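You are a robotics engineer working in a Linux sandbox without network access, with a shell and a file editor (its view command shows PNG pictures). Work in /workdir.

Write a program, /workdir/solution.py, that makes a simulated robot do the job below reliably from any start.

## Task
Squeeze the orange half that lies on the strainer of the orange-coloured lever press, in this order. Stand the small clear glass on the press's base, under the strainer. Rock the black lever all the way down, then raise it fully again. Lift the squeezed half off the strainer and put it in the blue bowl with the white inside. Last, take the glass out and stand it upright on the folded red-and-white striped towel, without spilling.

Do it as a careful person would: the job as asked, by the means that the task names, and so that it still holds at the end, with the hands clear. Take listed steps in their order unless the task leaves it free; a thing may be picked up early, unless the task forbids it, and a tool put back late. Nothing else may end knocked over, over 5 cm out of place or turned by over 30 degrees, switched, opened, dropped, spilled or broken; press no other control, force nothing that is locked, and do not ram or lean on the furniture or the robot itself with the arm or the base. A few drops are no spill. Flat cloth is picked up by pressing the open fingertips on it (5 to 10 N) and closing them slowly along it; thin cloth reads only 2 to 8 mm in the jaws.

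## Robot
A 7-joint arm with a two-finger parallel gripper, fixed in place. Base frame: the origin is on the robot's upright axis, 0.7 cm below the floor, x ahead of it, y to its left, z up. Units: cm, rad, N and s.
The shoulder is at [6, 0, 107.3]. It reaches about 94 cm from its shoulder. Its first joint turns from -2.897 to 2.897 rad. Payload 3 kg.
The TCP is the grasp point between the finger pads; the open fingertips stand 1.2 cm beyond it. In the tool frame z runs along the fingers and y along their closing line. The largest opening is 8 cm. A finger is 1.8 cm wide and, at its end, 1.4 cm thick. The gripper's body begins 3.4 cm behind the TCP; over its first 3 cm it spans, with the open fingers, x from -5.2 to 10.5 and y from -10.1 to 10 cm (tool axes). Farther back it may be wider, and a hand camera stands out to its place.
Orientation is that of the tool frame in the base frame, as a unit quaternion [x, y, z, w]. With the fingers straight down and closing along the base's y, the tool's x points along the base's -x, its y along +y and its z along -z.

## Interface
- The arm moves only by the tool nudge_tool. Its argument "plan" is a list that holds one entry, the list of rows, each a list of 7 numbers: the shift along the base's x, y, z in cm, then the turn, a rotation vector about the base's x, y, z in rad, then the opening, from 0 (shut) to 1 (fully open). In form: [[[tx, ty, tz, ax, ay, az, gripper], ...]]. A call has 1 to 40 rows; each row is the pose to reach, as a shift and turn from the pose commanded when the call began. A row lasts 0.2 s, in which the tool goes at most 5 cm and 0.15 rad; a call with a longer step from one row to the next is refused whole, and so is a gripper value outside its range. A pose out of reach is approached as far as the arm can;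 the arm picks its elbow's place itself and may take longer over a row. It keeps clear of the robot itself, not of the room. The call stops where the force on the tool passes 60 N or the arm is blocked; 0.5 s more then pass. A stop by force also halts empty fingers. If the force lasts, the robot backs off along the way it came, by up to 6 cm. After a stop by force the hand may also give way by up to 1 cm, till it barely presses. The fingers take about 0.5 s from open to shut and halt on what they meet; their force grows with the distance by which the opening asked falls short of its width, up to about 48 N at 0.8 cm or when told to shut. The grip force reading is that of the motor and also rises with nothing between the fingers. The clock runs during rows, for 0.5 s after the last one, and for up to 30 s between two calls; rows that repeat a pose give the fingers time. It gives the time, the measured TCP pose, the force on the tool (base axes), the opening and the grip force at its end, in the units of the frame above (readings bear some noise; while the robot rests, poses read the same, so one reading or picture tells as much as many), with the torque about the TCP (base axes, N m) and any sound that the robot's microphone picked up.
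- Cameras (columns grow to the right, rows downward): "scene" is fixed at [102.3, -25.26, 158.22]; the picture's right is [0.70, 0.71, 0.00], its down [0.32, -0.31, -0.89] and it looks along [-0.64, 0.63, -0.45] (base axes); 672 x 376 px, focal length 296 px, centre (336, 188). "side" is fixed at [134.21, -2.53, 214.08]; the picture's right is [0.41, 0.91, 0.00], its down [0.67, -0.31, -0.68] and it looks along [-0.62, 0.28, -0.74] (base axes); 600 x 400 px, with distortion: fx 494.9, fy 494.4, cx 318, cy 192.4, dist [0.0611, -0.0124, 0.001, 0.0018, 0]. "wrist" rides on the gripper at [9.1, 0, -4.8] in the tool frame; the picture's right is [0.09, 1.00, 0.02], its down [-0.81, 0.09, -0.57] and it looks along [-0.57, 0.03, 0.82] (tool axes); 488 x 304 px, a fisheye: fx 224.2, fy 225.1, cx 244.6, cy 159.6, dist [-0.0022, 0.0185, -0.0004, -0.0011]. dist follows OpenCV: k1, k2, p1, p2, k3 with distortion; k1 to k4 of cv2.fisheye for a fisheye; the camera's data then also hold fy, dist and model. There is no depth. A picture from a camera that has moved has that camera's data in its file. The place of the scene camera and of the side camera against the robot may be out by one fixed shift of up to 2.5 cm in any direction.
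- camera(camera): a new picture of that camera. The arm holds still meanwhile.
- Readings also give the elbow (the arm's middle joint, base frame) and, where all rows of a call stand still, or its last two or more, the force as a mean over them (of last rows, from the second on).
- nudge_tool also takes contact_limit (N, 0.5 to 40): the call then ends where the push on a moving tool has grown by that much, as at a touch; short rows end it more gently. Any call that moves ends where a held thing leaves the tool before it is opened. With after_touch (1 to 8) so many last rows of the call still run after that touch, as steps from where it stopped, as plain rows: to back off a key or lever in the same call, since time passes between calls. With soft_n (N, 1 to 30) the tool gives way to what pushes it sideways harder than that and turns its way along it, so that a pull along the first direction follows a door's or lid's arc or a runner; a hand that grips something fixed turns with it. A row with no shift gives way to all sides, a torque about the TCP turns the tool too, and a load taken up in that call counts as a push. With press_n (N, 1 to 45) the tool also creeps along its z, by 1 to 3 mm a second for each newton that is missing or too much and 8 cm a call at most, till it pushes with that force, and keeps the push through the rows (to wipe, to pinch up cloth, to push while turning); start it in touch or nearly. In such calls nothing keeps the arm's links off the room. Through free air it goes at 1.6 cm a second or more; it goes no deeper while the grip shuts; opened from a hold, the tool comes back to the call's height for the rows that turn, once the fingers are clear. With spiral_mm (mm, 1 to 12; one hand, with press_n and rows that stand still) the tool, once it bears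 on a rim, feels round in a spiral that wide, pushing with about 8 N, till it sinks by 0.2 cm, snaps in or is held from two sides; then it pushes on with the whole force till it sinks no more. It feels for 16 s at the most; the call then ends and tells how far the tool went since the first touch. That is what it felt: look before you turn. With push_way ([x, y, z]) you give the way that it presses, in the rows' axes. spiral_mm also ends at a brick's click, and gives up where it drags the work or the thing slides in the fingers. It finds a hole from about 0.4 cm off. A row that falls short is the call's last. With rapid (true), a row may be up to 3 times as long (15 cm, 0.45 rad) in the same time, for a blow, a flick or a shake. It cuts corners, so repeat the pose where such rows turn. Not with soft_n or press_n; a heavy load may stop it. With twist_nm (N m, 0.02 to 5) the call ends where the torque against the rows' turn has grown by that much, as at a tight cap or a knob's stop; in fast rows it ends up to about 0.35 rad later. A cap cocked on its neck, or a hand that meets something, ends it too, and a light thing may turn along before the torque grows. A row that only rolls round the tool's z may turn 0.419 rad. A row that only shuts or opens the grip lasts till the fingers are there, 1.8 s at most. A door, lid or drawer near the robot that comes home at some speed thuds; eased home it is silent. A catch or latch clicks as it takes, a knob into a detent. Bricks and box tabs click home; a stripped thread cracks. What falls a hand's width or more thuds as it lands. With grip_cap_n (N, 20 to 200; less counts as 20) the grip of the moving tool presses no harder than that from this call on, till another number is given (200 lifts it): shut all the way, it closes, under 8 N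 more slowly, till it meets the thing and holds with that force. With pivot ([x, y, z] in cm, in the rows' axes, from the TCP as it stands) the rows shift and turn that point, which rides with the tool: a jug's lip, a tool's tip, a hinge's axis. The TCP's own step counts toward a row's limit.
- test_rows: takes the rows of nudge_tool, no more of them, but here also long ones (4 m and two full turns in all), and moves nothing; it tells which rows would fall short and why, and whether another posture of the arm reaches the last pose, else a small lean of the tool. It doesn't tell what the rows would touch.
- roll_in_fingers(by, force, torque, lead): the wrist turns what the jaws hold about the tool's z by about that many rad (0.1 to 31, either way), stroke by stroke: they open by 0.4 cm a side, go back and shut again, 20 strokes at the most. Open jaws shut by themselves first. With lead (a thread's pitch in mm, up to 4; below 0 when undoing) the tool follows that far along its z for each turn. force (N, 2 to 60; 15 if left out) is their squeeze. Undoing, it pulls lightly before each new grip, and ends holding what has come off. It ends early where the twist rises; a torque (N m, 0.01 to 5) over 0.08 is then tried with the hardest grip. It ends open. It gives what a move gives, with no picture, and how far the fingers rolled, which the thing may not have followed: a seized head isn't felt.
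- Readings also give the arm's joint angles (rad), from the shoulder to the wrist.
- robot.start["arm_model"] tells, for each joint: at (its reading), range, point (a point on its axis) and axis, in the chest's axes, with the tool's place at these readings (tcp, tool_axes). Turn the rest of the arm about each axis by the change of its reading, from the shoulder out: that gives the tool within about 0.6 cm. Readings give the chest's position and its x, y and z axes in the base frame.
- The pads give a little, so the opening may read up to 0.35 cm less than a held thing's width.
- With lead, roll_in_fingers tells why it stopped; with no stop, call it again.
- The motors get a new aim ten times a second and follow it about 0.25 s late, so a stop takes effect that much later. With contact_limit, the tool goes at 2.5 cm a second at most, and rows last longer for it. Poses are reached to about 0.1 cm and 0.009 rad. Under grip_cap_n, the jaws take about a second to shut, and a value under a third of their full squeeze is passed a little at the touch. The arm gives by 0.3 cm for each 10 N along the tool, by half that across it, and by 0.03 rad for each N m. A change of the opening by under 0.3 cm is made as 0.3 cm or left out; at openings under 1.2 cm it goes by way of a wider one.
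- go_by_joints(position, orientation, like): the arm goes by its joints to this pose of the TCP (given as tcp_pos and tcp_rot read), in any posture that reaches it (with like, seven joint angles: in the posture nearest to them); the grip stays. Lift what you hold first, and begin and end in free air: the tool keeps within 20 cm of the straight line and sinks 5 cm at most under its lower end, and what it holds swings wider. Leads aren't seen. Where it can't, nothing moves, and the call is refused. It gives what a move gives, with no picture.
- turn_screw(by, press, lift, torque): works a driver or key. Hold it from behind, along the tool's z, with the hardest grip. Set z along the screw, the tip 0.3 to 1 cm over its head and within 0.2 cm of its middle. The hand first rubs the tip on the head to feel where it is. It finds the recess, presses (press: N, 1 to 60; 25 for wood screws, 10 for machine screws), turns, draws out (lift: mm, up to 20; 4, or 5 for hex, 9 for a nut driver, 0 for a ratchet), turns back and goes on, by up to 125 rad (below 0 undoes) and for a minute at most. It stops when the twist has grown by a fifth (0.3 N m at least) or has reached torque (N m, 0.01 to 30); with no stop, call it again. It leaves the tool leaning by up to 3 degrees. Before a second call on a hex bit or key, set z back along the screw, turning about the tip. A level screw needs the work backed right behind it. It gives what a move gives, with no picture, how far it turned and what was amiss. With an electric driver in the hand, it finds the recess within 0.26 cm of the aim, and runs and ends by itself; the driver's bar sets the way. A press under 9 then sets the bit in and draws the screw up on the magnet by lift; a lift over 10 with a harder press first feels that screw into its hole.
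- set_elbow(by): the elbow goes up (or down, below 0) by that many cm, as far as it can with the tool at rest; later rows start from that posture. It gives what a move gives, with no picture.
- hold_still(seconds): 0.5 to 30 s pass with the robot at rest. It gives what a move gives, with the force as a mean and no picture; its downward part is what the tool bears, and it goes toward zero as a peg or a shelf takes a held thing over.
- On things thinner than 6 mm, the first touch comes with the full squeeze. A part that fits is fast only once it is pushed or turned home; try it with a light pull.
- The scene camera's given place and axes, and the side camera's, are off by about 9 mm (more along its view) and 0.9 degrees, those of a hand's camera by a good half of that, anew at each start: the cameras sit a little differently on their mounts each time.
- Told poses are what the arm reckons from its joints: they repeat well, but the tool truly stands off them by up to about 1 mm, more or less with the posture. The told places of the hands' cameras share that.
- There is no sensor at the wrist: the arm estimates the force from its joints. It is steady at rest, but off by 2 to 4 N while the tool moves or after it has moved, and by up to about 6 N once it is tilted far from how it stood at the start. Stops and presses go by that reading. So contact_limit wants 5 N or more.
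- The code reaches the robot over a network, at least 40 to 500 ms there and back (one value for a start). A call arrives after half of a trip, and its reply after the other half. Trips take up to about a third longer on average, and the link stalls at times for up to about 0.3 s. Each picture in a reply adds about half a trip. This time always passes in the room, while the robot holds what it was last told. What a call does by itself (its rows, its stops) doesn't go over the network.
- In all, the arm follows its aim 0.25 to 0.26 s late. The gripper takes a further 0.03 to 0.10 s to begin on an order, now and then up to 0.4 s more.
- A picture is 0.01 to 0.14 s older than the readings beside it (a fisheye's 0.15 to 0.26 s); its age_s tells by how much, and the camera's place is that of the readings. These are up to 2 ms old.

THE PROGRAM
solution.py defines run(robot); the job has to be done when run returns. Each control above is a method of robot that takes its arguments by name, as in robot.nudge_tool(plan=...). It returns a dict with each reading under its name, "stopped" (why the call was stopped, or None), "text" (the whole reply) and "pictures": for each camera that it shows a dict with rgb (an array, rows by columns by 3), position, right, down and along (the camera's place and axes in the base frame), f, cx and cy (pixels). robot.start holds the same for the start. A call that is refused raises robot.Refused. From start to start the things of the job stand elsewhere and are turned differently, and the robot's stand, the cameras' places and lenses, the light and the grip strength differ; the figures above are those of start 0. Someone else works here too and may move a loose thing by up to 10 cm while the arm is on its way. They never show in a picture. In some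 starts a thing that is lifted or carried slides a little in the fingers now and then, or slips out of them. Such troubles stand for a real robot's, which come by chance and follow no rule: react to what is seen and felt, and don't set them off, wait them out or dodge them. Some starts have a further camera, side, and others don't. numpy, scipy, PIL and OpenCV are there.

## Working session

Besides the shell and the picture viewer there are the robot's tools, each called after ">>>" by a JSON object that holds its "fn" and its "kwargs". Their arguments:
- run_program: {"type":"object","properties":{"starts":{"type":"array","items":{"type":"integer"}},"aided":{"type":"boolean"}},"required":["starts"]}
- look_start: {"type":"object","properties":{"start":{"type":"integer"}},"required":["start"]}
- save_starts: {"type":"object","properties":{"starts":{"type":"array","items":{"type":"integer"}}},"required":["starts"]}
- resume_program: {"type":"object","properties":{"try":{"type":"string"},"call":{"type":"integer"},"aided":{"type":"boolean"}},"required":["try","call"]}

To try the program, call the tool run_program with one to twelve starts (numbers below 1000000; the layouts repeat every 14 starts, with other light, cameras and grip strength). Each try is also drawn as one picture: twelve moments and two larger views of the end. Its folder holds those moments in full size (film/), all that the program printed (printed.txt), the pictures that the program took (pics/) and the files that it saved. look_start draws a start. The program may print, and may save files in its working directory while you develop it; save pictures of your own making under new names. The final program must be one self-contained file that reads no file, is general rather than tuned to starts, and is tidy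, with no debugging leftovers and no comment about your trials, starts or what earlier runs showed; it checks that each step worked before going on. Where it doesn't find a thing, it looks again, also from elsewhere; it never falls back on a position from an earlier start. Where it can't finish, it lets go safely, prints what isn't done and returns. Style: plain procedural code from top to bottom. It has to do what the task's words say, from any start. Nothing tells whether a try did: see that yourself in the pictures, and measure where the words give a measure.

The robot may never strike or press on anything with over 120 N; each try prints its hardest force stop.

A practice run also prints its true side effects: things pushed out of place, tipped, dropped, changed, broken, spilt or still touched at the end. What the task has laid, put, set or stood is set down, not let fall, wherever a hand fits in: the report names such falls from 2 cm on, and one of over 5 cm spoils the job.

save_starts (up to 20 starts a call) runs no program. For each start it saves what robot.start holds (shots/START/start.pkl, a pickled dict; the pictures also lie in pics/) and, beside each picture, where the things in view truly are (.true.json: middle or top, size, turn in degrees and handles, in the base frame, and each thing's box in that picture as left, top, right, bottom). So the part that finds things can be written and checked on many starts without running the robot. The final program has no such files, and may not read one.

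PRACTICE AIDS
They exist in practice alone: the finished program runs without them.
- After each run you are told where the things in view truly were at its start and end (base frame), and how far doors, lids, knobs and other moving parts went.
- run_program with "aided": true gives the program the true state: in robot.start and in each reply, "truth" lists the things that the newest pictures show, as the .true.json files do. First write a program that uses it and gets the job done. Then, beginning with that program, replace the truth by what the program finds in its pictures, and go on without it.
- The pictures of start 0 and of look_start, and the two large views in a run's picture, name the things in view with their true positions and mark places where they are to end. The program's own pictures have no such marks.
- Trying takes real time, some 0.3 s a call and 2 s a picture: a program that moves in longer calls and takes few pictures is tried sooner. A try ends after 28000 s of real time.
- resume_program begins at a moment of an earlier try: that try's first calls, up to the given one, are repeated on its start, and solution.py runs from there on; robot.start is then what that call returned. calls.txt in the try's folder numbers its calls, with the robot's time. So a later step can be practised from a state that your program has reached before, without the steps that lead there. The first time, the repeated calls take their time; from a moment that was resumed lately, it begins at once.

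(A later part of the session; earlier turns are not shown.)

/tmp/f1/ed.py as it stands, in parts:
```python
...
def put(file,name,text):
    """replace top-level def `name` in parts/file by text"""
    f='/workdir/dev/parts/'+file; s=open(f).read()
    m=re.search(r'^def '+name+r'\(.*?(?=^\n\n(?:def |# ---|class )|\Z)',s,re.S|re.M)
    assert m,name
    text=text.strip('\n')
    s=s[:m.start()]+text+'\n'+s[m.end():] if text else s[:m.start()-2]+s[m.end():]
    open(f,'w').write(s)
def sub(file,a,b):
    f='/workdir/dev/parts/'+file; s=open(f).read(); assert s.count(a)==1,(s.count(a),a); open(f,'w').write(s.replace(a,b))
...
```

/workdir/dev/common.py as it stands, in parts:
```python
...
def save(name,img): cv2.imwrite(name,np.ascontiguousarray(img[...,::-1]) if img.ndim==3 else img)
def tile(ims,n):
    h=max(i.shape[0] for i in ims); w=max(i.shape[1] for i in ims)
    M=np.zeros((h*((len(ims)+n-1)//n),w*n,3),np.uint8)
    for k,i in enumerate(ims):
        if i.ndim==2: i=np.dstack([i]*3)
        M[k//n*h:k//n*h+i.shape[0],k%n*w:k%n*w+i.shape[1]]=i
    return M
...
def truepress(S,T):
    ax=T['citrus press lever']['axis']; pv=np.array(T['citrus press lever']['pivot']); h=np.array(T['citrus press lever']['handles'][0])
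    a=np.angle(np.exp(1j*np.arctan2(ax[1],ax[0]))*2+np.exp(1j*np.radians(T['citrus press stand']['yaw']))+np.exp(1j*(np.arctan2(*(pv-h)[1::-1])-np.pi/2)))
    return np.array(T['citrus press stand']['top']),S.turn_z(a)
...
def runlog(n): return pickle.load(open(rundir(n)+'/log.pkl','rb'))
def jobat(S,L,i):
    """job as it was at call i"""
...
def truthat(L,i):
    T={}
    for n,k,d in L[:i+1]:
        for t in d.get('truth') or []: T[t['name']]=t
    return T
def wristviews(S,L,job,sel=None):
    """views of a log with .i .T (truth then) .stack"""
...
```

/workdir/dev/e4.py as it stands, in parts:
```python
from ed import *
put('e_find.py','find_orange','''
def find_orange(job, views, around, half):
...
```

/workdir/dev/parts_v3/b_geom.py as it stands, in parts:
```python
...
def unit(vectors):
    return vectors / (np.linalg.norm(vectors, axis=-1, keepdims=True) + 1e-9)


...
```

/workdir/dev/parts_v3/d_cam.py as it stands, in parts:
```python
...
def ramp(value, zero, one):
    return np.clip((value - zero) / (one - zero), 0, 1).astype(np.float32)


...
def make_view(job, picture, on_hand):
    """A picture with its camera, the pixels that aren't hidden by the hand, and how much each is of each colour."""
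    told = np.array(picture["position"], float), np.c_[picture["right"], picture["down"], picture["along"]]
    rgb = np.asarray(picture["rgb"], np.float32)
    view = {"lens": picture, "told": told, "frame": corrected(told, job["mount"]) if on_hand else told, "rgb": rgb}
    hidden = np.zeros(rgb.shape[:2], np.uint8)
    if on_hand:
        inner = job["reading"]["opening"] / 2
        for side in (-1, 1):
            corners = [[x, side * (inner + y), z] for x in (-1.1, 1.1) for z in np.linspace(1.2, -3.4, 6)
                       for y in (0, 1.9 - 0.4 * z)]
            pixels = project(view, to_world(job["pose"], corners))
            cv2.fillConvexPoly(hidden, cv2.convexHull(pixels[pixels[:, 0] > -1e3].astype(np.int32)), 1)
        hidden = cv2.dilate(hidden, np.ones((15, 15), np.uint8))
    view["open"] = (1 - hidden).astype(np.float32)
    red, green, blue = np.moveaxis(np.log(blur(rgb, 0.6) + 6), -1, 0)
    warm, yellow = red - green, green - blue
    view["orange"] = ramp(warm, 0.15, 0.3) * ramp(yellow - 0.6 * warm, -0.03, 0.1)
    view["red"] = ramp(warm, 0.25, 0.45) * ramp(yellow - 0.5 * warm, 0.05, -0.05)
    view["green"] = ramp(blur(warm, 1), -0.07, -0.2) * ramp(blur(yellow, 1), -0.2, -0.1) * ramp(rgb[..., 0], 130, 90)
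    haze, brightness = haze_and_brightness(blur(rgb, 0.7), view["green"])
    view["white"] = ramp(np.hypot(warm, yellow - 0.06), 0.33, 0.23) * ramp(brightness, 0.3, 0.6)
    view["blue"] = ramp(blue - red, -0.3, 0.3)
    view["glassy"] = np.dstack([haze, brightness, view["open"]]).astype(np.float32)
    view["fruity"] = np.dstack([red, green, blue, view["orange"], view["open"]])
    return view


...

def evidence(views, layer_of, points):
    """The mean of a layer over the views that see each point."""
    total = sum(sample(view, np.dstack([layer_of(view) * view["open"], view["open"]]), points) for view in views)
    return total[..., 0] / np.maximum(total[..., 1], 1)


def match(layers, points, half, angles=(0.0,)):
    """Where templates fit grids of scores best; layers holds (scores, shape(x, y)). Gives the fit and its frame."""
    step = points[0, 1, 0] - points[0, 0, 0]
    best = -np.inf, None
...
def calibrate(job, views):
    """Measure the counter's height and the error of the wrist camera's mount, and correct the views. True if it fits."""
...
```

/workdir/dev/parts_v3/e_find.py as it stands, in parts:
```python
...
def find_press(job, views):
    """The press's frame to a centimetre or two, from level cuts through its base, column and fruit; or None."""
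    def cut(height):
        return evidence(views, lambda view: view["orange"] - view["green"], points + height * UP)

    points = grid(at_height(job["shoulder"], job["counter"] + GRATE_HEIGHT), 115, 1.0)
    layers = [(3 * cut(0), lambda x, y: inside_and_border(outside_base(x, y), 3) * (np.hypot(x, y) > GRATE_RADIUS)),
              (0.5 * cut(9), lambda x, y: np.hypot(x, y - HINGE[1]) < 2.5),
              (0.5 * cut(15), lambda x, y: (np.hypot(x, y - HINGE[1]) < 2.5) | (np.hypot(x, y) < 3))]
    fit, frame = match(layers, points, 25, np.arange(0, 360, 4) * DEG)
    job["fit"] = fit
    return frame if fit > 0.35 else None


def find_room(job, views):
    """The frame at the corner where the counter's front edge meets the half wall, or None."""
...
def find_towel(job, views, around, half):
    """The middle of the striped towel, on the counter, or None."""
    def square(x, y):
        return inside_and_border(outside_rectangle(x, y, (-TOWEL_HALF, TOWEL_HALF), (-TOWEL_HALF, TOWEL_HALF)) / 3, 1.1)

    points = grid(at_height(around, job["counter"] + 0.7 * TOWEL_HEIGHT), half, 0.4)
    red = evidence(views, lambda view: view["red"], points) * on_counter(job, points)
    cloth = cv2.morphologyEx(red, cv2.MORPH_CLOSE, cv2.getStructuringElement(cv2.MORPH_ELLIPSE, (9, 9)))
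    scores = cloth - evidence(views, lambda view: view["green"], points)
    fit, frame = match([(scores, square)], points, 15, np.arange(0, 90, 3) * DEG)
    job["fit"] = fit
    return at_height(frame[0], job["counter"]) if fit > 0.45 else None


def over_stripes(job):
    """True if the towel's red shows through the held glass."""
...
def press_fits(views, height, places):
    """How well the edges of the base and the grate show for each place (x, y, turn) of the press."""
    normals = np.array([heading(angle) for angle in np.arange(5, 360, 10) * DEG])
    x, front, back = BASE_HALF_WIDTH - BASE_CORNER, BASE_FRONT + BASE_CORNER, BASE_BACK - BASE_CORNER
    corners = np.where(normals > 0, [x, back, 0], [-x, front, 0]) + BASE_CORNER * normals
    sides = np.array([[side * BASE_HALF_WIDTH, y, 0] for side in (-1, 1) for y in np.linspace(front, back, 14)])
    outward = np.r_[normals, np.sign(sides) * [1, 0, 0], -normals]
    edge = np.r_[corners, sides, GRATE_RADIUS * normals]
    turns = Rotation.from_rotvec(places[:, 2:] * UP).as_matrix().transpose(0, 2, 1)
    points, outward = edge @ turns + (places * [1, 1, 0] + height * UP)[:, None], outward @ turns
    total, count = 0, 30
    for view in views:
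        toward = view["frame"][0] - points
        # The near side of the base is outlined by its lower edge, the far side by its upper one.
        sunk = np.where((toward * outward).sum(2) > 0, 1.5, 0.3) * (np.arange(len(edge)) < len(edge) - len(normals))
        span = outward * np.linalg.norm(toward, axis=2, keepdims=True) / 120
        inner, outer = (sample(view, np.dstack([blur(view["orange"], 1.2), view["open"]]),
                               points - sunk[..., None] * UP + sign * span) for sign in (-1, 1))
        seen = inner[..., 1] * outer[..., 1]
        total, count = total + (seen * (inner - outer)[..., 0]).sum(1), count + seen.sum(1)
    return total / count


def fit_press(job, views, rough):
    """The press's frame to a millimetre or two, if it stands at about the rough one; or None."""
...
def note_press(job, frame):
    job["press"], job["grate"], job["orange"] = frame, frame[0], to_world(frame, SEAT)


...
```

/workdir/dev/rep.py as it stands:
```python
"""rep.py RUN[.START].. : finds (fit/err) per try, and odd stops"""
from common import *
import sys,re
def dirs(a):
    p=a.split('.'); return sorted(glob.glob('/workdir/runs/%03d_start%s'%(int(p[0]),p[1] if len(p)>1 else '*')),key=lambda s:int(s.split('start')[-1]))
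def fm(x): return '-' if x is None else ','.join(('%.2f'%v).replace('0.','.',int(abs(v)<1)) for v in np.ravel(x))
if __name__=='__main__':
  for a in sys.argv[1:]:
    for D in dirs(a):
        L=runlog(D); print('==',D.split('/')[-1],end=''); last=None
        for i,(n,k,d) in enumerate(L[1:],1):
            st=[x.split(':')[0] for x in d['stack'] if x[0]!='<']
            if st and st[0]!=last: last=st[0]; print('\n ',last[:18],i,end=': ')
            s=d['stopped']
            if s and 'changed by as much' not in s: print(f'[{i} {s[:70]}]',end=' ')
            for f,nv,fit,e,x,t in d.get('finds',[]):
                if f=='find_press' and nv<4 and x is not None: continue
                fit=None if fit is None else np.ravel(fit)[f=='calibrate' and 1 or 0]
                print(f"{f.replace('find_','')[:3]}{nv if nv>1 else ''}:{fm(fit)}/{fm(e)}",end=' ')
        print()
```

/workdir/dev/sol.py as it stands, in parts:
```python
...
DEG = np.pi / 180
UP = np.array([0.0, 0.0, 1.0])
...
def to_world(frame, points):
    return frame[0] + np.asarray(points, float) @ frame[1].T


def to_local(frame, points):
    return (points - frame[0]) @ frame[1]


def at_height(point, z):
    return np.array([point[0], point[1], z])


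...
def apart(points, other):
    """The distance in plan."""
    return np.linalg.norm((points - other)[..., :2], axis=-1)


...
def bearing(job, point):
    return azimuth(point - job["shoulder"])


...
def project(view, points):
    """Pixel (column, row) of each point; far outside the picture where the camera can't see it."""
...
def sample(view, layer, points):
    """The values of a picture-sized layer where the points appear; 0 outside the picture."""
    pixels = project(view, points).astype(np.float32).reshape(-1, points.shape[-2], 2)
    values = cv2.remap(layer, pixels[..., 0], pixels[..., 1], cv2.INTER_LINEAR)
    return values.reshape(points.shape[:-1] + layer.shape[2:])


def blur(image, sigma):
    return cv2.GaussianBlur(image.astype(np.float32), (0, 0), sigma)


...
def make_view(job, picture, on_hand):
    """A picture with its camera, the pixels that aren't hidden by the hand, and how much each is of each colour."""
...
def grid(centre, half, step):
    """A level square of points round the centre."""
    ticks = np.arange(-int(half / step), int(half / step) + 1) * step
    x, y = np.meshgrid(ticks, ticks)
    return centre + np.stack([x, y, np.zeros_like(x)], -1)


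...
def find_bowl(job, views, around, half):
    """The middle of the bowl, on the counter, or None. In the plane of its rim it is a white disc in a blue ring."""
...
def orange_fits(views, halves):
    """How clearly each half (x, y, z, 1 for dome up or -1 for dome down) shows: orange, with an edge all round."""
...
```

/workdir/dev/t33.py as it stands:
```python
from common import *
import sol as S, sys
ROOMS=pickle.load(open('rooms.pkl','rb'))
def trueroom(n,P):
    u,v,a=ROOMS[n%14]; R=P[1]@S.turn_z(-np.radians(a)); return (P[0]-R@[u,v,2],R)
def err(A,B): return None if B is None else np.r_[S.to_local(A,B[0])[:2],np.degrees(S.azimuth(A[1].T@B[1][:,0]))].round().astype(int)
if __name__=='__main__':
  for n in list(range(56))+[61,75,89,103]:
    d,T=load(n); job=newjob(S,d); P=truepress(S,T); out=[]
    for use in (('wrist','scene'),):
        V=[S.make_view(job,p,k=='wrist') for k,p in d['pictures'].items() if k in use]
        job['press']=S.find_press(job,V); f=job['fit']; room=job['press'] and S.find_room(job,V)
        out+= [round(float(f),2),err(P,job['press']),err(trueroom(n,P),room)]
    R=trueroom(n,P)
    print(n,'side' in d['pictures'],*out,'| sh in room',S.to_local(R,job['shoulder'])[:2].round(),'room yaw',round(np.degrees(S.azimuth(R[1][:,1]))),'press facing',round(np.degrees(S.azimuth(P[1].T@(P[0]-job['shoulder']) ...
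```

View /workdir/dev/z.png

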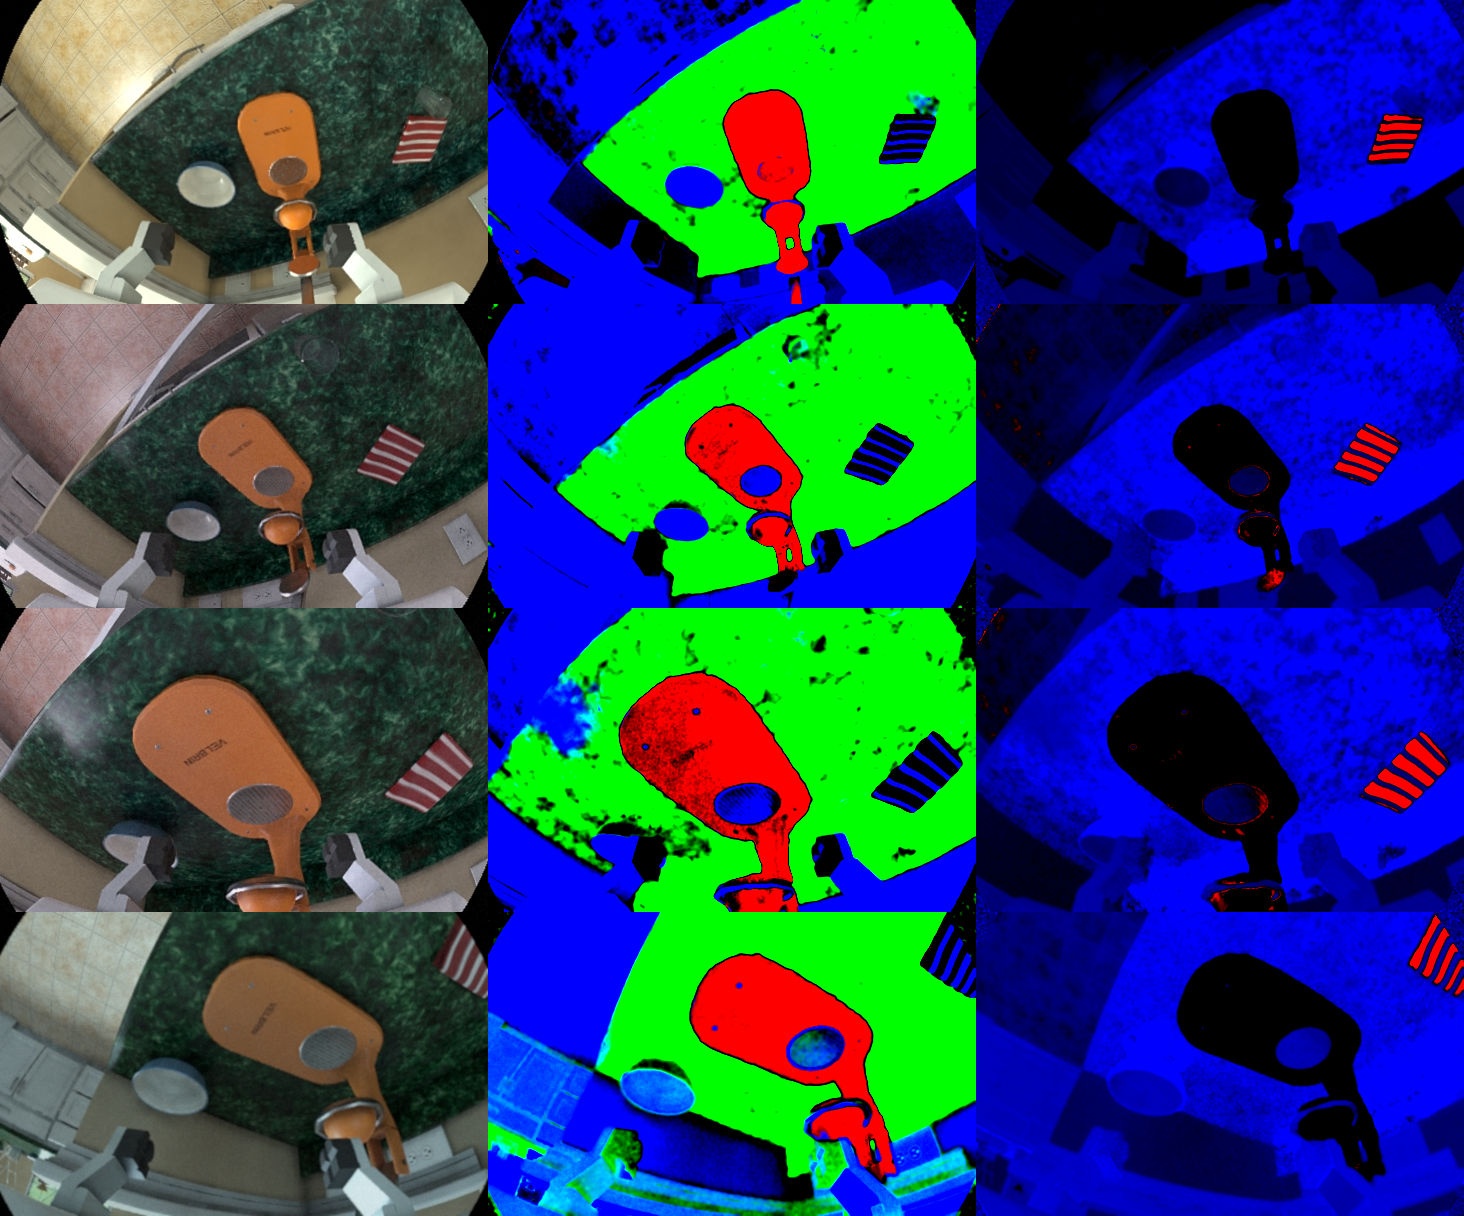

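```bash
cd /workdir/dev && export OMP_NUM_THREADS=1 OPENBLAS_NUM_THREADS=1 && cat > t34.py <<'EOF'
from common import *
import sol as S
from rep import dirs
def wy(c): l=np.log(np.asarray(c,float)+6); return np.stack([l[...,0]-l[...,1],l[...,1]-l[...,2]],-1)
def fpts(opening): return np.array([[[0.8,s*(opening/2+y-0.45*(z+1.2)),z] for s in(-1,1) for y in(0.9,1.2,1.5) for z in np.linspace(-1.2,-2.6,6)]])
ims=[]
for D in dirs('10')+dirs('11')+dirs('17'):
    L=runlog(D); job=jobat(S,L,0); v=S.make_view(job,L[0][2]['pictures']['wrist'],True); F=np.median(S.sample(v,v['rgb'],S.to_world(job['pose'],fpts(8)))[0],0); f=wy(F)
    job=jobat(S,L,1); V=wristviews(S,L,job,lambda i,s:i<8); T=truthat(L,12); P=truepress(S,T); v=V[0]
    g=lambda pts:wy(S.sample(v,S.blur(v['rgb'],.6)/F*F.mean(),pts).reshape(-1,3))
    hue=lambda x:np.degrees(np.arctan2(x[:,1],x[:,0]))
    b=g(S.to_world(P,S.grid(np.array([0,-13,0.]),5,.5))); o=g(S.to_world(P,S.grid(np.array([0,0,15.]),2,.3))); t=g(S.grid(np.array(T['folded tea towel']['centre']),4,.3)); t=t[t[:,0]>.3]
    print(D.split('/')[-1][1:],F.round(),f,'base',np.percentile(hue(b),[10,50]).round(),'fruit',np.percentile(hue(o),[10,50]).round(),'red',np.percentile(hue(t),[50,90]).round() if len(t) else '')
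    u,w=S.project(v,S.to_world(P,[[0,0,15]]))[0].astype(int); ims.append(cv2.resize(v['rgb'][w-25:w+25,u-30:u+30].astype(np.uint8),(150,125)))
save('z.png',tile(ims,9))
EOF
python3 t34.py
```

```text
10_start1 [145. 161. 167.] [-0.1  -0.04] base [51. 54.] fruit [49. 56.] red [4. 7.]
10_start2 [219. 223. 231.] [-0.02 -0.04] base [49. 52.] fruit [46. 52.] red [4. 9.]
10_start3 [153. 169. 162.] [-0.1   0.04] base [60. 62.] fruit [59. 68.] red [12. 14.]
10_start4 [152. 144. 148.] [ 0.06 -0.03] base [61. 63.] fruit [50. 60.] red [-9. -9.]
10_start6 [163. 179. 177.] [-0.09  0.02] base [63. 65.] fruit [65. 73.] red [16. 18.]
10_start7 [190. 195. 206.] [-0.03 -0.05] base [57. 59.] fruit [57. 65.] red [5. 8.]
10_start8 [171. 177. 175.] [-0.03  0.01] base [61. 63.] fruit [55. 62.] red [1. 4.]
10_start9 [155. 153. 154.] [ 0.01 -0.01] base [54. 56.] fruit [60. 65.] red [12. 13.]
10_start10 [190. 211. 212.] [-0.1  -0.01] base [43. 45.] fruit [39. 46.] red [-3.  2.]
10_start11 [148. 160. 166.] [-0.08 -0.03] base [58. 60.] fruit [61. 68.] red [10. 11.]Traceback (most recent call last):
  File "/workdir/dev/t34.py", line 9, in <module>
    job=jobat(S,L,1); V=wristviews(S,L,job,lambda i,s:i<8); T=truthat(L,12); P=truepress(S,T); v=V[0]
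                                                                                                 ~^^^
IndexError: list index out of range
```

View /workdir/dev/z.png

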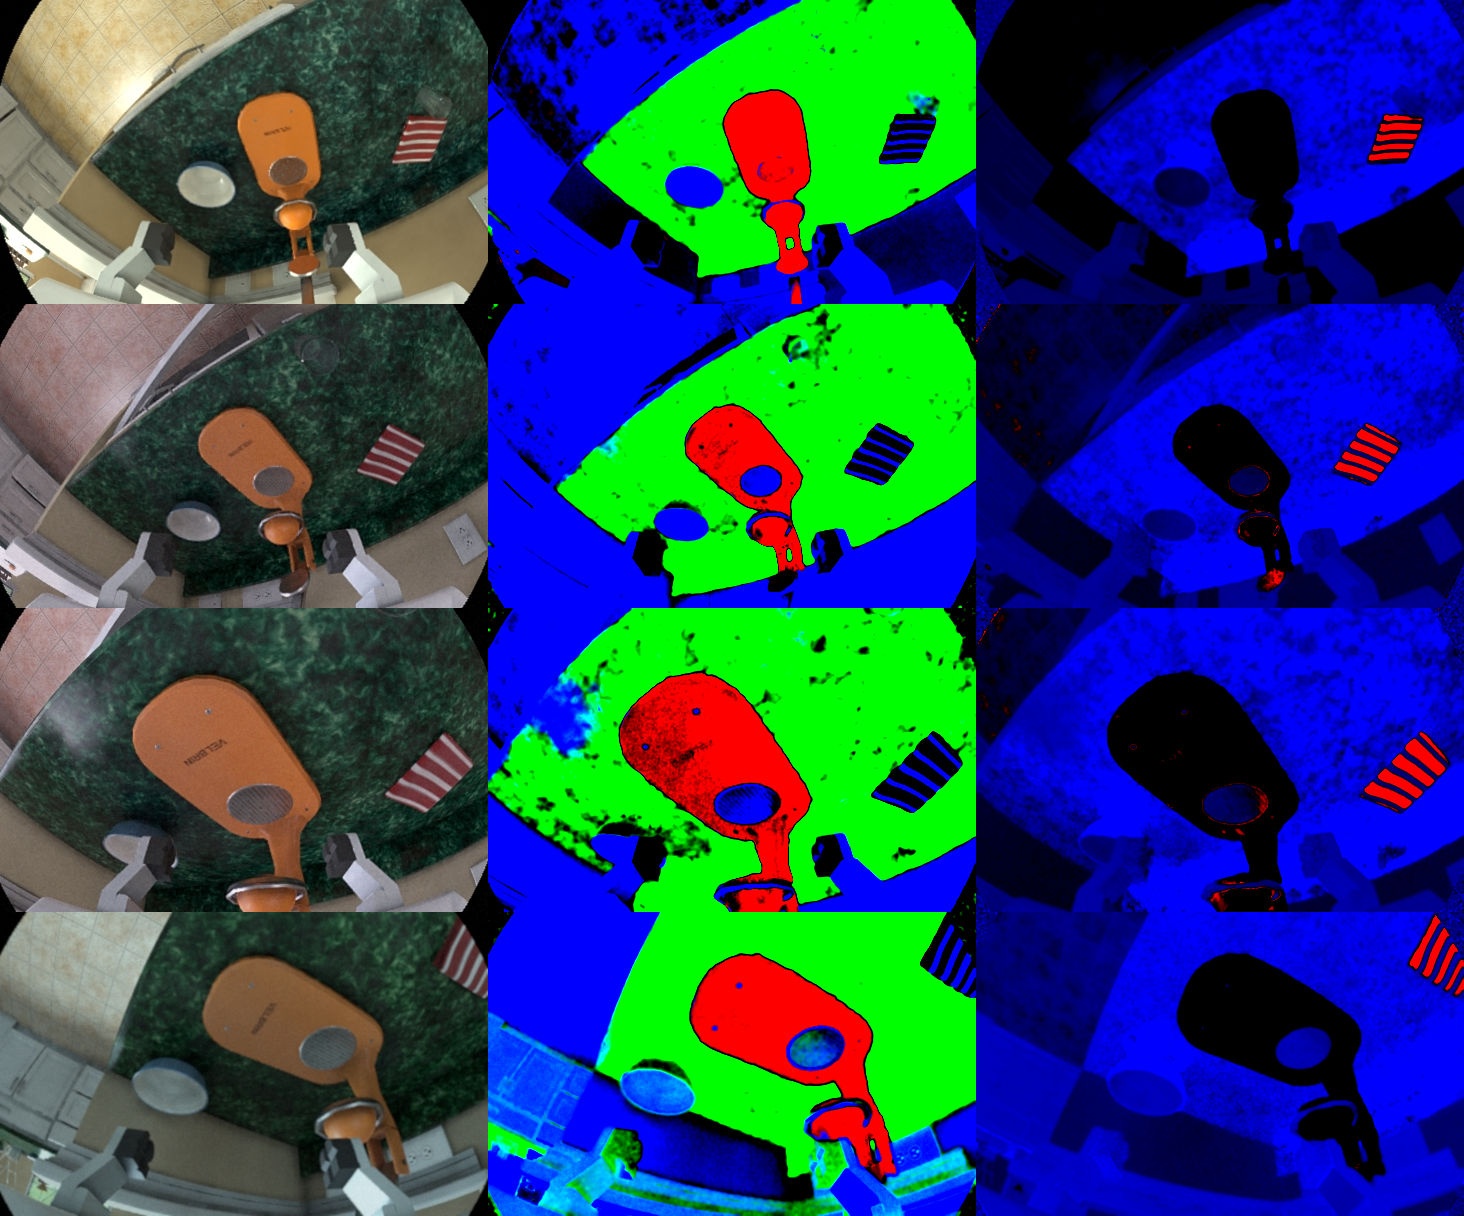

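```bash
cd /workdir/dev && export OMP_NUM_THREADS=1 OPENBLAS_NUM_THREADS=1 && sed -i "s/dirs('10')+dirs('11')/dirs('11')/; s/i<8/i<14/" t34.py && python3 t34.py
```

```text
11_start14 [120. 124. 120.] [-0.04  0.04] base [47. 50.] fruit [45. 53.] red [8. 9.]
11_start17 [0. 0. 0.] [0. 0.] base [nan nan] fruit [nan nan] red 
11_start18 [217. 218. 240.] [-0.  -0.1] base [59. 61.] fruit [50. 57.] red [3. 8.]
11_start26 [136. 144. 153.] [-0.06 -0.06] base [56. 58.] fruit [50. 57.] red [7. 8.]
17_start14 [120. 124. 120.] [-0.04  0.04] base [47. 50.] fruit [44. 52.] red [8. 9.]
17_start15 [0. 0. 0.] [0. 0.] base [nan nan] fruit [nan nan] red 
17_start16 [255. 255. 251.] [-0.    0.02] base [56. 57.] fruit [57. 62.] red [ 9. 14.]
17_start19 [206. 222. 233.] [-0.07 -0.05] base [57. 59.] fruit [49. 56.] red [1. 6.]
17_start20 [163. 163. 174.] [ 0.   -0.06] base [42. 44.] fruit [44. 49.] red [-2.  1.]
17_start21 [ 99. 122. 127.] [-0.19 -0.04] base [38. 40.] fruit [39. 44.] red [1. 3.]
17_start22 [169. 184. 170.] [-0.08  0.08] base [57. 59.] fruit [50. 61.] red [2. 4.]
17_start23 [149. 160. 155.] [-0.07  0.03] base [56. 58.] fruit [57. 64.] red [5. 7.]
17_start24 [213. 211. 219.] [ 0.01 -0.04] base [49. 51.] fruit [52. 58.] red [5. 7.]
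17_start25 [140. 141. 139.] [-0.01  0.01] base [52. 54.] fruit [60. 66.] red [6. 8.]
17_start27 [114. 135. 133.] [-0.16  0.02] base [55. 57.] fruit [42. 49.] red [2. 4.]
17_start32 [197. 207. 216.] [-0.05 -0.04] base [60. 62.] fruit [54. 61.] red [12. 16.]/workdir/dev/t34.py:10: RuntimeWarning: divide by zero encountered in divide
  g=lambda pts:wy(S.sample(v,S.blur(v['rgb'],.6)/F*F.mean(),pts).reshape(-1,3))
/workdir/dev/t34.py:10: RuntimeWarning: invalid value encountered in multiply
  g=lambda pts:wy(S.sample(v,S.blur(v['rgb'],.6)/F*F.mean(),pts).reshape(-1,3))
```

```bash
cd /workdir/dev && export OMP_NUM_THREADS=1 OPENBLAS_NUM_THREADS=1 && cat > t35.py <<'EOF'
from common import *
import sol as S
L=runlog('17.20'); job=jobat(S,L,40); V=wristviews(S,L,job,lambda i,s:i<40)[:9]; T=truthat(L,12); P=truepress(S,T); ims=[];im2=[]
for v in V:
    u,w=S.project(v,S.to_world(P,[[0,0,15]]))[0].astype(int); c=lambda a:cv2.resize(cv2.getRectSubPix(a.astype(np.uint8),(100,100),(float(u),float(w))),(150,150))
    ims.append(c(v['rgb'])); im2.append(c(255*np.dstack([v['orange'],1-v['open'],v['red']])))
    print(S.orange_fits([v],np.r_[S.to_world(P,S.SEAT),1][None]),end='')
save('z.png',tile(ims+im2,9))
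EOF
python3 t35.py
```

```text
[0.55][0.3][0.12][0.][0.04][0.][0.02][0.][0.09]
```

View /workdir/dev/z.png

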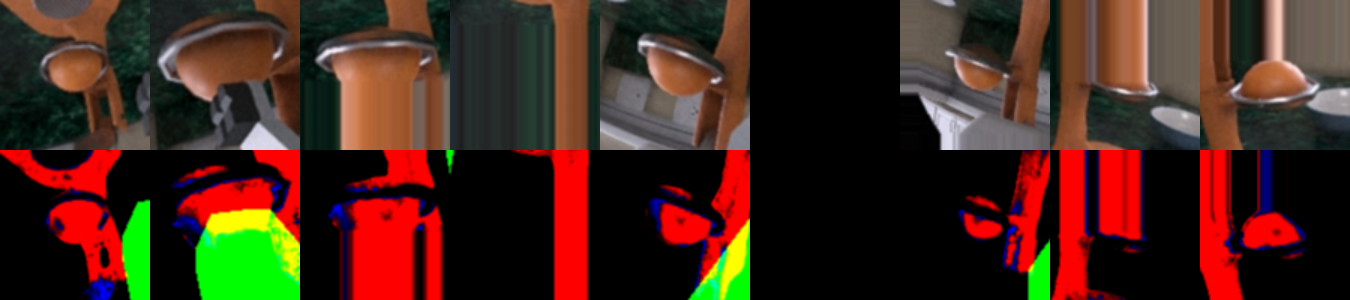

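```bash
cd /workdir/dev && export OMP_NUM_THREADS=1 OPENBLAS_NUM_THREADS=1 && cp sol.py sol_old.py && cat > e5.py <<'EOF'
from ed import *
sub('d_cam.py','''    view["orange"] = ramp(warm, 0.15, 0.3) * ramp(yellow - 0.6 * warm, -0.03, 0.1)''','''    view["orange"] = ramp(warm, 0.15, 0.3) * ramp(yellow - 0.5 * warm, -0.08, 0.05)''')
sub('d_cam.py','''    view["green"] = ramp(blur(warm, 1), -0.07, -0.2) * ramp(blur(yellow, 1), -0.2, -0.1) * ramp(rgb[..., 0], 130, 90)''',
'''    view["green"] = ramp(blur(warm, 1), -0.07, -0.2) * ramp(blur(yellow - warm, 1), 0.12, 0.3) * ramp(rgb[..., 0], 115, 75)''')
sub('d_cam.py','''    view["glassy"] =''','''    vivid = (red - blue) / np.median(np.r_[(red - blue)[view["orange"] > 0.9], 1])
    view["painted"] = np.dstack([blur(view["orange"] * ramp(vivid, 0.45, 0.75), 1.2), view["open"]])
    view["glassy"] =''')
sub('e_find.py','''        inner, outer = (sample(view, np.dstack([blur(view["orange"], 1.2), view["open"]]),
                               points - sunk[..., None] * UP + sign * span) for sign in (-1, 1))''','''        inner, outer = (sample(view, view["painted"], points - sunk[..., None] * UP + sign * span) for sign in (-1, 1))''')
sub('e_find.py','''    fit, frame = match(layers, points, 25, np.arange(0, 360, 4) * DEG)
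''','''    _, (place, _) = match(layers, points, 25, np.arange(0, 360, 12) * DEG)
    fit, frame = match(layers, points, 25, bearing(job, place) - np.pi / 2 + np.arange(-76, 77, 4) * DEG)
''')
EOF
python3 e5.py && ./build.sh && cat > t36.py <<'EOF'
"""replay the survey of runs offline: python3 t36.py module runs.."""
from common import *
import sys,importlib
from rep import dirs,fm
from t33 import trueroom,err
S=importlib.import_module(sys.argv[1])
for D in sum([dirs(a) for a in sys.argv[2:]],[]):
    n=int(D.split('start')[-1]); L=runlog(D); job=jobat(S,L,0); V0=[S.make_view(job,p,k=='wrist') for k,p in L[0][2]['pictures'].items() if k!='side']
    job=jobat(S,L,1); V=wristviews(S,L,job,lambda i,s:'survey' in s and i<45)[:9]
    if len(V)<5: continue
    T=V[-1]['T']; P=truepress(S,T); o=[n]
    ok=S.calibrate(job,V); o+=['cal',job['fit'][0],fm(job['counter']-P[0][2]+2)]
    r=S.find_press(job,V); o+=['pre',fm(job['fit'])]; r=S.fit_press(job,V,r); o+=['fit',fm(job['fit']),fm(S.to_local(P,r[0])[:2])]; S.note_press(job,r)
    o+=['room',err(trueroom(n,P),S.find_room(job,V))]; job['room']=S.find_room(job,V+V0); o+=[err(trueroom(n,P),job['room'])]
    c=S.to_world(job['room'],[-60,30,0]); OC=S.on_counter
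    for k,name in(('towel','folded tea towel'),('bowl','cereal bowl'),('glass','juice glass')):
        t=np.array(T[name]['centre']); f=getattr(S,'find_'+k); x=f(job,V,c,70); o+=[k[:3],fm(np.ravel(job['fit'])[0]),'/',None if x is None else fm(S.apart(x,t))]
        if k!='glass':
            S.on_counter=lambda job,p:OC(job,p)&(S.apart(p,t)>14); f(job,V,c,70); S.on_counter=OC; o+=['('+fm(job['fit'])+')']
    o+=['ora',fm(S.evidence(V,lambda v:v['orange'],S.grid(job['orange']+2*S.UP,1,.25)).mean())]
    print(*o,flush=True)
EOF
python3 t36.py sol 11 17 > o1.txt & python3 t36.py sol_old 11 17 > o2.txt; wait; cat o1.txt; echo; cut -d' ' -f1-10 o2.txt
```

```text
Traceback (most recent call last):
  File "/workdir/dev/t36.py", line 17, in <module>
    t=np.array(T[name]['centre']); f=getattr(S,'find_'+k); x=f(job,V,c,70); o+=[k[:3],fm(np.ravel(job['fit'])[0]),'/',None if x is None else fm(S.apart(x,t))]
                                                             ~^^^^^^^^^^^^
  File "/workdir/dev/sol_old.py", line 783, in find_glass
    feet = places_round(job, around, half, step)
  File "/workdir/dev/sol_old.py", line 719, in places_round
    return onto_ground(job, places[on_counter(job, places) | (apart(places, around) < 1)])
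  File "/workdir/dev/sol_old.py", line 141, in onto_ground
    rise = np.maximum(GRATE_HEIGHT * (outside_base(x, y) < 0), TOWEL_HEIGHT * (apart(points, job["towel"]) < TOWEL_HALF))
                                                                                             ~~~^^^^^^^^^
KeyError: 'towel'
Traceback (most recent call last):
  File "/workdir/dev/t36.py", line 17, in <module>
    t=np.array(T[name]['centre']); f=getattr(S,'find_'+k); x=f(job,V,c,70); o+=[k[:3],fm(np.ravel(job['fit'])[0]),'/',None if x is None else fm(S.apart(x,t))]
                                                             ~^^^^^^^^^^^^
  File "/workdir/dev/sol.py", line 785, in find_glass
    feet = places_round(job, around, half, step)
  File "/workdir/dev/sol.py", line 721, in places_round
    return onto_ground(job, places[on_counter(job, places) | (apart(places, around) < 1)])
  File "/workdir/dev/sol.py", line 141, in onto_ground
    rise = np.maximum(GRATE_HEIGHT * (outside_base(x, y) < 0), TOWEL_HEIGHT * (apart(points, job["towel"]) < TOWEL_HALF))
                                                                                             ~~~^^^^^^^^^
KeyError: 'towel'
```

```bash
cd /workdir/dev && export OMP_NUM_THREADS=1 OPENBLAS_NUM_THREADS=1 && sed -i "s/t=np.array(T\[name\]\['centre'\]); f=/t=job[k]=np.array(T[name]['centre']); f=/" t36.py && (python3 t36.py sol 11 17 > o1.txt & python3 t36.py sol_old 11 17 > o2.txt; wait); cat o1.txt; echo; cut -d' ' -f1-9 o2.txt
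```

```text
14 cal 388 -.01 pre 1.05 fit .57 .09,.02 room [-2  2  0] [-1  1  0] tow .88 / .95 (.43) bow .46 / .24 (.22) gla .68 / .07 ora 1.00
17 cal 637 .05 pre 1.08 fit .56 -.27,.01 room [-2  1  0] [-2  1  0] tow .92 / .67 (.46) bow .49 / .44 (.30) gla .60 / .19 ora 1.00
18 cal 562 .05 pre 1.10 fit .58 .05,.15 room [-3  2  1] [-2  1  1] tow .87 / .91 (.42) bow .46 / .43 (.29) gla .70 / .06 ora 1.00
26 cal 610 .10 pre 1.08 fit .60 -.04,-.04 room [0 0 0] [1 0 0] tow .90 / .81 (.45) bow .61 / .08 (.31) gla .71 / .08 ora 1.00
14 cal 389 -.04 pre 1.05 fit .57 .09,-.02 room [-2  2  0] [-1  1  0] tow .88 / .98 (.43) bow .46 / .23 (.22) gla .68 / .06 ora 1.00
15 cal 492 .14 pre 1.11 fit .59 .07,-.11 room [-1  1  0] [0 1 0] tow .86 / 1.08 (.40) bow .59 / .33 (.26) gla .52 / .19 ora 1.00
19 cal 751 .04 pre 1.14 fit .63 .10,-.01 room [0 0 0] [0 0 0] tow .91 / 1.08 (.45) bow .48 / .48 (.25) gla .62 / .11 ora 1.00
20 cal 353 .02 pre .93 fit .49 .04,.16 room [-2  3  1] [1 3 3] tow .86 / .95 (.41) bow .45 / .33 (.26) gla .59 / .04 ora 1.00
21 cal 673 -.03 pre 1.06 fit .53 .08,.19 room [1 1 1] [1 1 1] tow .89 / 1.00 (.45) bow .45 / .11 (.30) gla .55 / .15 ora 1.00
22 cal 604 .09 pre 1.10 fit .61 -.10,-.05 room [-1 -1 -1] [-1 -1 -1] tow .85 / .85 (.40) bow .71 / .18 (.28) gla .68 / .10 ora 1.00
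23 cal 623 .02 pre 1.08 fit .59 .00,.16 room [0 0 0] [0 0 0] tow .91 / .97 (.45) bow .49 / .37 (.28) gla .63 / .05 ora 1.00
24 cal 379 .03 pre 1.08 fit .64 .12,.02 room [-5  1  0] [-4  0  0] tow .80 / .45 (.35) bow .61 / .15 (.28) gla .58 / .10 ora 1.00
25 cal 690 .06 pre 1.12 fit .62 -.11,.14 room [-4  1  0] [-4 -1 -1] tow .79 / 1.58 (.34) bow .65 / .25 (.29) gla .56 / .05 ora 1.00
27 cal 340 .05 pre .99 fit .55 .03,.23 room [-2  0 -1] [-2  0 -1] tow .91 / .79 (.45) bow .51 / .35 (.23) gla .66 / .09 ora 1.00
32 cal 542 .07 pre 1.11 fit .57 .03,.12 room [-3  2  1] [-2  2  1] tow .87 / .99 (.41) bow .42 / None (.29) gla .74 / .03 ora 1.00

14 cal 403 -.01 pre 1.03 fit .59 .05,.02
17 cal 637 .05 pre 1.06 fit .58 -.22,.08
18 cal 640 .05 pre 1.10 fit .54 .08,.17
26 cal 686 .10 pre 1.09 fit .62 -.04,.00
14 cal 404 -.04 pre 1.03 fit .59 .09,.02
15 cal 510 .14 pre 1.11 fit .57 .10,-.03
19 cal 752 .04 pre 1.13 fit .62 .12,.02
20 cal 360 .01 pre .76 fit .40 .03,.25
21 cal 685 -.03 pre 1.05 fit .54 .06,.11
22 cal 609 .09 pre 1.12 fit .59 -.05,-.06
23 cal 626 .02 pre 1.08 fit .60 .01,.12
24 cal 386 .03 pre 1.05 fit .63 .13,.02
25 cal 694 .06 pre 1.12 fit .58 -.07,.17
27 cal 343 .05 pre .99 fit .57 .07,.15
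32 cal 579 .07 pre 1.11 fit .51 -.03,.17
```

```bash
cd /workdir/dev && export OMP_NUM_THREADS=1 OPENBLAS_NUM_THREADS=1 && cat > t37.py <<'EOF'
from common import *
import sol as S
ims=[]
for r in ('17.32','17.21','17.14'):
    L=runlog(r); job=jobat(S,L,1); V=wristviews(S,L,job,lambda i,s:'survey' in s and i<45)[:9]; S.calibrate(job,V); T=V[-1]['T']; c=np.array(T['cereal bowl']['centre'])
    pts=S.grid(S.at_height(c,job['counter']+S.BOWL_HEIGHT),14,.2)
    for v in V: ims.append(S.sample(v,v['rgb']*(.5+.5*v['open'][...,None]),pts).astype(np.uint8)); S.find_bowl(job,[v],c,14); print(round(job['fit'],2),end=' ')
    print()
    ims.append((255*np.dstack([S.evidence(V,lambda v:v[k],pts) for k in('white','green','blue')])).astype(np.uint8))
save('z.png',tile(ims,10))
EOF
python3 t37.py; python3 rep.py 11 17 | grep -o "tow[0-9]*:[-.0-9]*/[-.0-9]*" | grep -v tow9 | tr '\n' ' '
```

```text
0.35 0.56 0.48 0.27 0.0 0.0 0.0 0.27 0.37 
0.61 0.48 0.55 0.32 0.16 0.0 0.0 0.28 0.32 
0.6 0.51 0.42 0.08 0.11 0.04 0.29 0.21 0.33 
tow:.10/- tow2:.87/.09 tow:.10/- tow2:.86/.32 tow3:.71/.09 tow:.10/- tow2:.91/.21 tow3:.78/.29 tow:.10/- tow2:.90/.03 tow3:.81/.03 tow:.09/- tow2:.88/.34 tow3:.76/.34 tow:.85/.28 tow:.81/.28 tow3:.71/.23 tow:.85/.07 tow3:.68/.54 tow:.90/.09 tow3:.82/.09 tow:.84/.37 tow3:.78/.47 tow:.82/.19 tow3:.78/.39 tow:.84/.26 tow3:.81/.26 tow:.85/.23 tow:.80/.41 tow3:.71/.18 tow:.89/.10 tow:.86/.50 tow3:.74/.10 tow:.85/.04 tow3:.85/.53 
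```

View /workdir/dev/z.png

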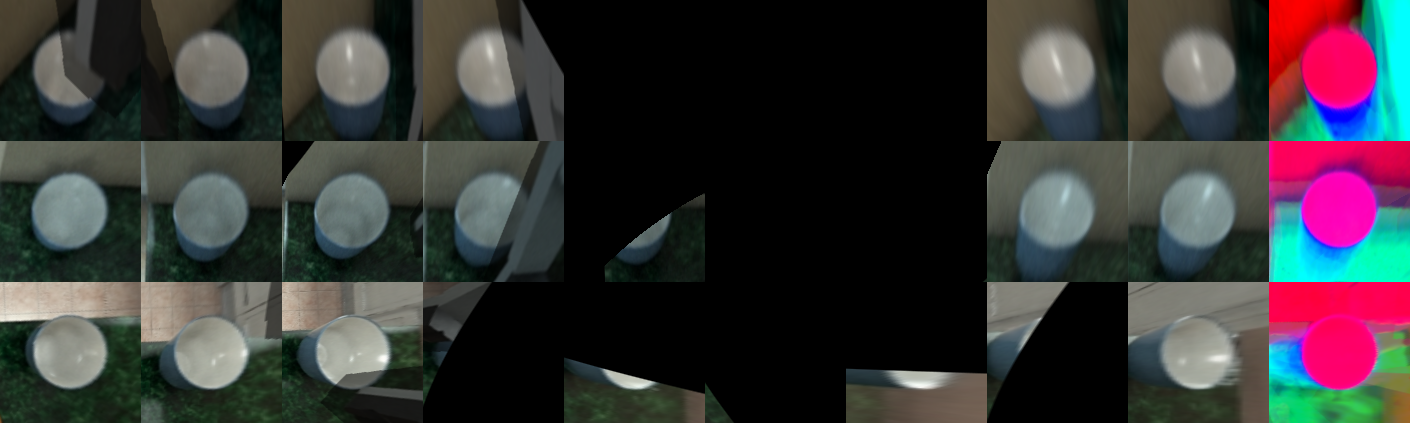

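```bash
cd /workdir/dev && export OMP_NUM_THREADS=1 OPENBLAS_NUM_THREADS=1 && cat > e6.py <<'EOF'
from ed import *
put('d_cam.py','evidence','''
def evidence(views, layer_of, points):
    """The mean of a layer over the views that see each point. Those that look down on it count most."""
    total = np.zeros(points.shape[:-1] + (2,))
    for view in views:
        weight = unit(view["frame"][0] - points)[..., 2:] ** 4
        total += weight * sample(view, np.dstack([layer_of(view) * view["open"], view["open"]]), points)
    return total[..., 0] / np.maximum(total[..., 1], 0.005)
''')
sub('e_find.py','''    job["fit"] = fit
    return at_height(frame[0], job["counter"]) if fit > 0.45 else None


def over_stripes''','''    job["fit"] = fit
    return at_height(frame[0], job["counter"]) if fit > 0.52 else None


def over_stripes''')
sub('e_find.py','''if fit > 0.45 else None


def press_fits''','''if fit > 0.38 else None


def press_fits''')
EOF
python3 e6.py && ./build.sh && (python3 t36.py sol 11 17 > o1.txt & python3 t33.py > o2.txt; wait); cat o1.txt; echo; cut -d'|' -f1 o2.txt | sed 's/True//' | paste - - - 
```

```text
14 cal 388 -.01 pre 1.11 fit .57 .09,.02 room [-2  0 -2] [-1  0 -2] tow .90 / .78 (.44) bow .59 / .20 (.25) gla .68 / .05 ora 1.00
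17 cal 637 .05 pre 1.14 fit .56 -.27,.01 room [-2  1  0] [-2  1  0] tow .93 / .27 (.46) bow .66 / .38 (.32) gla .60 / .16 ora 1.00
18 cal 562 .05 pre 1.15 fit .58 .05,.15 room [-2  2  1] [-3  0 -1] tow .87 / .85 (.42) bow .64 / .26 (.27) gla .70 / .05 ora 1.00
26 cal 610 .10 pre 1.10 fit .60 -.04,-.04 room [0 0 0] [1 0 0] tow .91 / .81 (.46) bow .65 / .28 (.35) gla .71 / .08 ora 1.00
14 cal 389 -.04 pre 1.10 fit .57 .09,.02 room [-2  0 -2] [-1  0 -2] tow .90 / .78 (.44) bow .59 / .20 (.27) gla .68 / .05 ora 1.00
15 cal 492 .14 pre 1.14 fit .59 .10,-.11 room [0 2 1] [1 2 1] tow .85 / 1.06 (.42) bow .71 / .27 (.31) gla .52 / .21 ora 1.00
19 cal 751 .04 pre 1.16 fit .63 .10,-.01 room [0 0 0] [0 0 0] tow .92 / 1.08 (.46) bow .66 / .46 (.33) gla .62 / .11 ora 1.00
20 cal 353 .02 pre 1.03 fit .49 .04,.16 room [0 2 1] [0 1 0] tow .88 / .87 (.42) bow .54 / .18 (.33) gla .59 / .02 ora 1.00
21 cal 673 -.03 pre 1.11 fit .53 .08,.19 room [1 1 1] [1 1 1] tow .91 / 1.00 (.46) bow .56 / .10 (.28) gla .55 / .15 ora 1.00
22 cal 604 .09 pre 1.12 fit .61 -.10,-.05 room [-1 -1 -1] [-1 -1 -1] tow .87 / .84 (.42) bow .72 / .25 (.30) gla .68 / .12 ora 1.00
23 cal 623 .02 pre 1.12 fit .59 .01,.14 room [0 0 0] [0 0 0] tow .92 / .99 (.45) bow .61 / .37 (.29) gla .63 / .08 ora 1.00
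24 cal 379 .03 pre 1.15 fit .64 .12,.02 room [-4  0  0] [-4  0  0] tow .83 / .45 (.38) bow .70 / .22 (.33) gla .58 / .07 ora 1.00
25 cal 690 .06 pre 1.14 fit .62 -.11,.14 room [-4 -1 -1] [-4 -1 -1] tow .80 / 1.18 (.42) bow .79 / .05 (.37) gla .56 / .05 ora 1.00
27 cal 340 .05 pre 1.15 fit .55 .05,.21 room [-2  0 -1] [-1  0 -1] tow .91 / 1.08 (.45) bow .67 / .33 (.27) gla .66 / .07 ora 1.00
32 cal 542 .07 pre 1.15 fit .57 .03,.12 room [-2  2  1] [-1  1  1] tow .87 / 1.16 (.41) bow .54 / .43 (.29) gla .74 / .03 ora 1.00

0  0.96 [ 0  0 -1] [-2  0 -1] 	1  1.08 [ 0  0 -1] [-1  0 -1] 	2  1.09 [ 1 -1 -2] [-3  1  0] 
3  1.06 [ 0  0 -2] [-2  1  0] 	4  1.1 [ 0 -1  0] [-4  0  0] 	5  1.11 [ 1 -1  0] [ 0 -2 -1] 
6  1.1 [ 1  0 -3] [0 1 0] 	7  1.05 [-1 -1 -1] [-1  0  0] 	8  1.09 [0 0 0] [ 0 -1  1] 
9  1.08 [ 0 -1 -4] [-3  1  0] 	10  1.05 [ 0 -1 -2] [-5 -1 -1] 	11  1.07 [-1 -1  1] [-3  0  0] 
12  1.0 [-1  1 -3] [-1  1  0] 	13  0.97 [-1  0 -3] [2 2 1] 	14  0.92 [ 1  0 -1] [ 0  0 -2] 
15  1.13 [ 1 -1 -1] [2 1 1] 	16  1.08 [ 1 -1  2] [0 0 0] 	17  1.07 [-1 -1 -2] [-2  1  1] 
18  1.16 [-1  0  1] [-4  0  0] 	19  1.1 [ 0 -1  0] [-1  1  0] 	20  0.99 [ 1  0 -3] [1 2 1] 
21  1.07 [-1 -1 -5] [0 0 1] 	22  0.93 [-1  2  1] [-1  1  0] 	23  1.12 [ 1 -2  3] [0 0 0] 
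24  1.07 [ 0 -1 -2] [4 0 0] 	25  1.07 [0 0 0] [ 5  0 -1] 	26  0.66 [ 2  0 27] [ 7 75 82] 
27  1.08 [-1  0 -1] [-1  0 -1] 	28  0.98 [ 0 -1  3] [-21  -2  -3] 	29  1.08 [0 0 3] [1 1 0] 
30  1.12 [ 0 -2 -2] [1 1 1] 	31  0.95 [ 0  0 -2] [-2  1  1] 	32  1.11 [ 0 -2  3] [4 4 3] 
33  1.1 [0 0 4] [ 1 -1  0] 	34  1.06 [-1 -1 -2] [-4  0 -1] 	35  1.1 [ 0  0 -5] [-1  0  1] 
36  1.13 [0 0 0] [-1 -1 -1] 	37  1.04 [ 0 -1  0] [0 2 1] 	38  1.14 [-1  0  3] [3 1 0] 
39  1.06 [ 0  0 -4] [-1 -1 -1] 	40  0.94 [ 0  0 -3] [ 1  0 -1] 	41  1.08 [ 1 -1 -3] [-2 -1  0] 
42  0.94 [ 1  0 -1] [-3  0 -1] 	43  1.08 [ 2 -1  3] [0 1 0] 	44  1.08 [ 1  0 -2] [2 0 0] 
45  1.0 [-2 -1 -1] [-4 -1  0] 	46  1.13 [0 0 3] [-3  0  0] 	47  1.11 [ 0 -1  0] [0 0 0] 
48  1.13 [0 0 1] [0 0 0] 	49  1.06 [ 1  0 -2] [-1  1 -1] 	50  1.1 [0 0 0] [-1  0 -1] 
51  1.1 [ 1 -1 -1] [0 0 0] 	52  1.05 [-1 -1 -1] [-6  0  0] 	53  1.07 [1 0 0] [-3  0 -1] 
54  1.06 [-1  0  0] [0 1 1] 	55  1.11 [ 2  1 -3] [-1  0 -1] 	61  1.11 [ 0 -1  4] [-1 -1  0] 
75  1.09 [0 1 0] [0 4 1] 	89  1.11 [ 0 -1  0] [0 1 0] 	103  1.07 [-1 -1  1] [5 1 1] 
```

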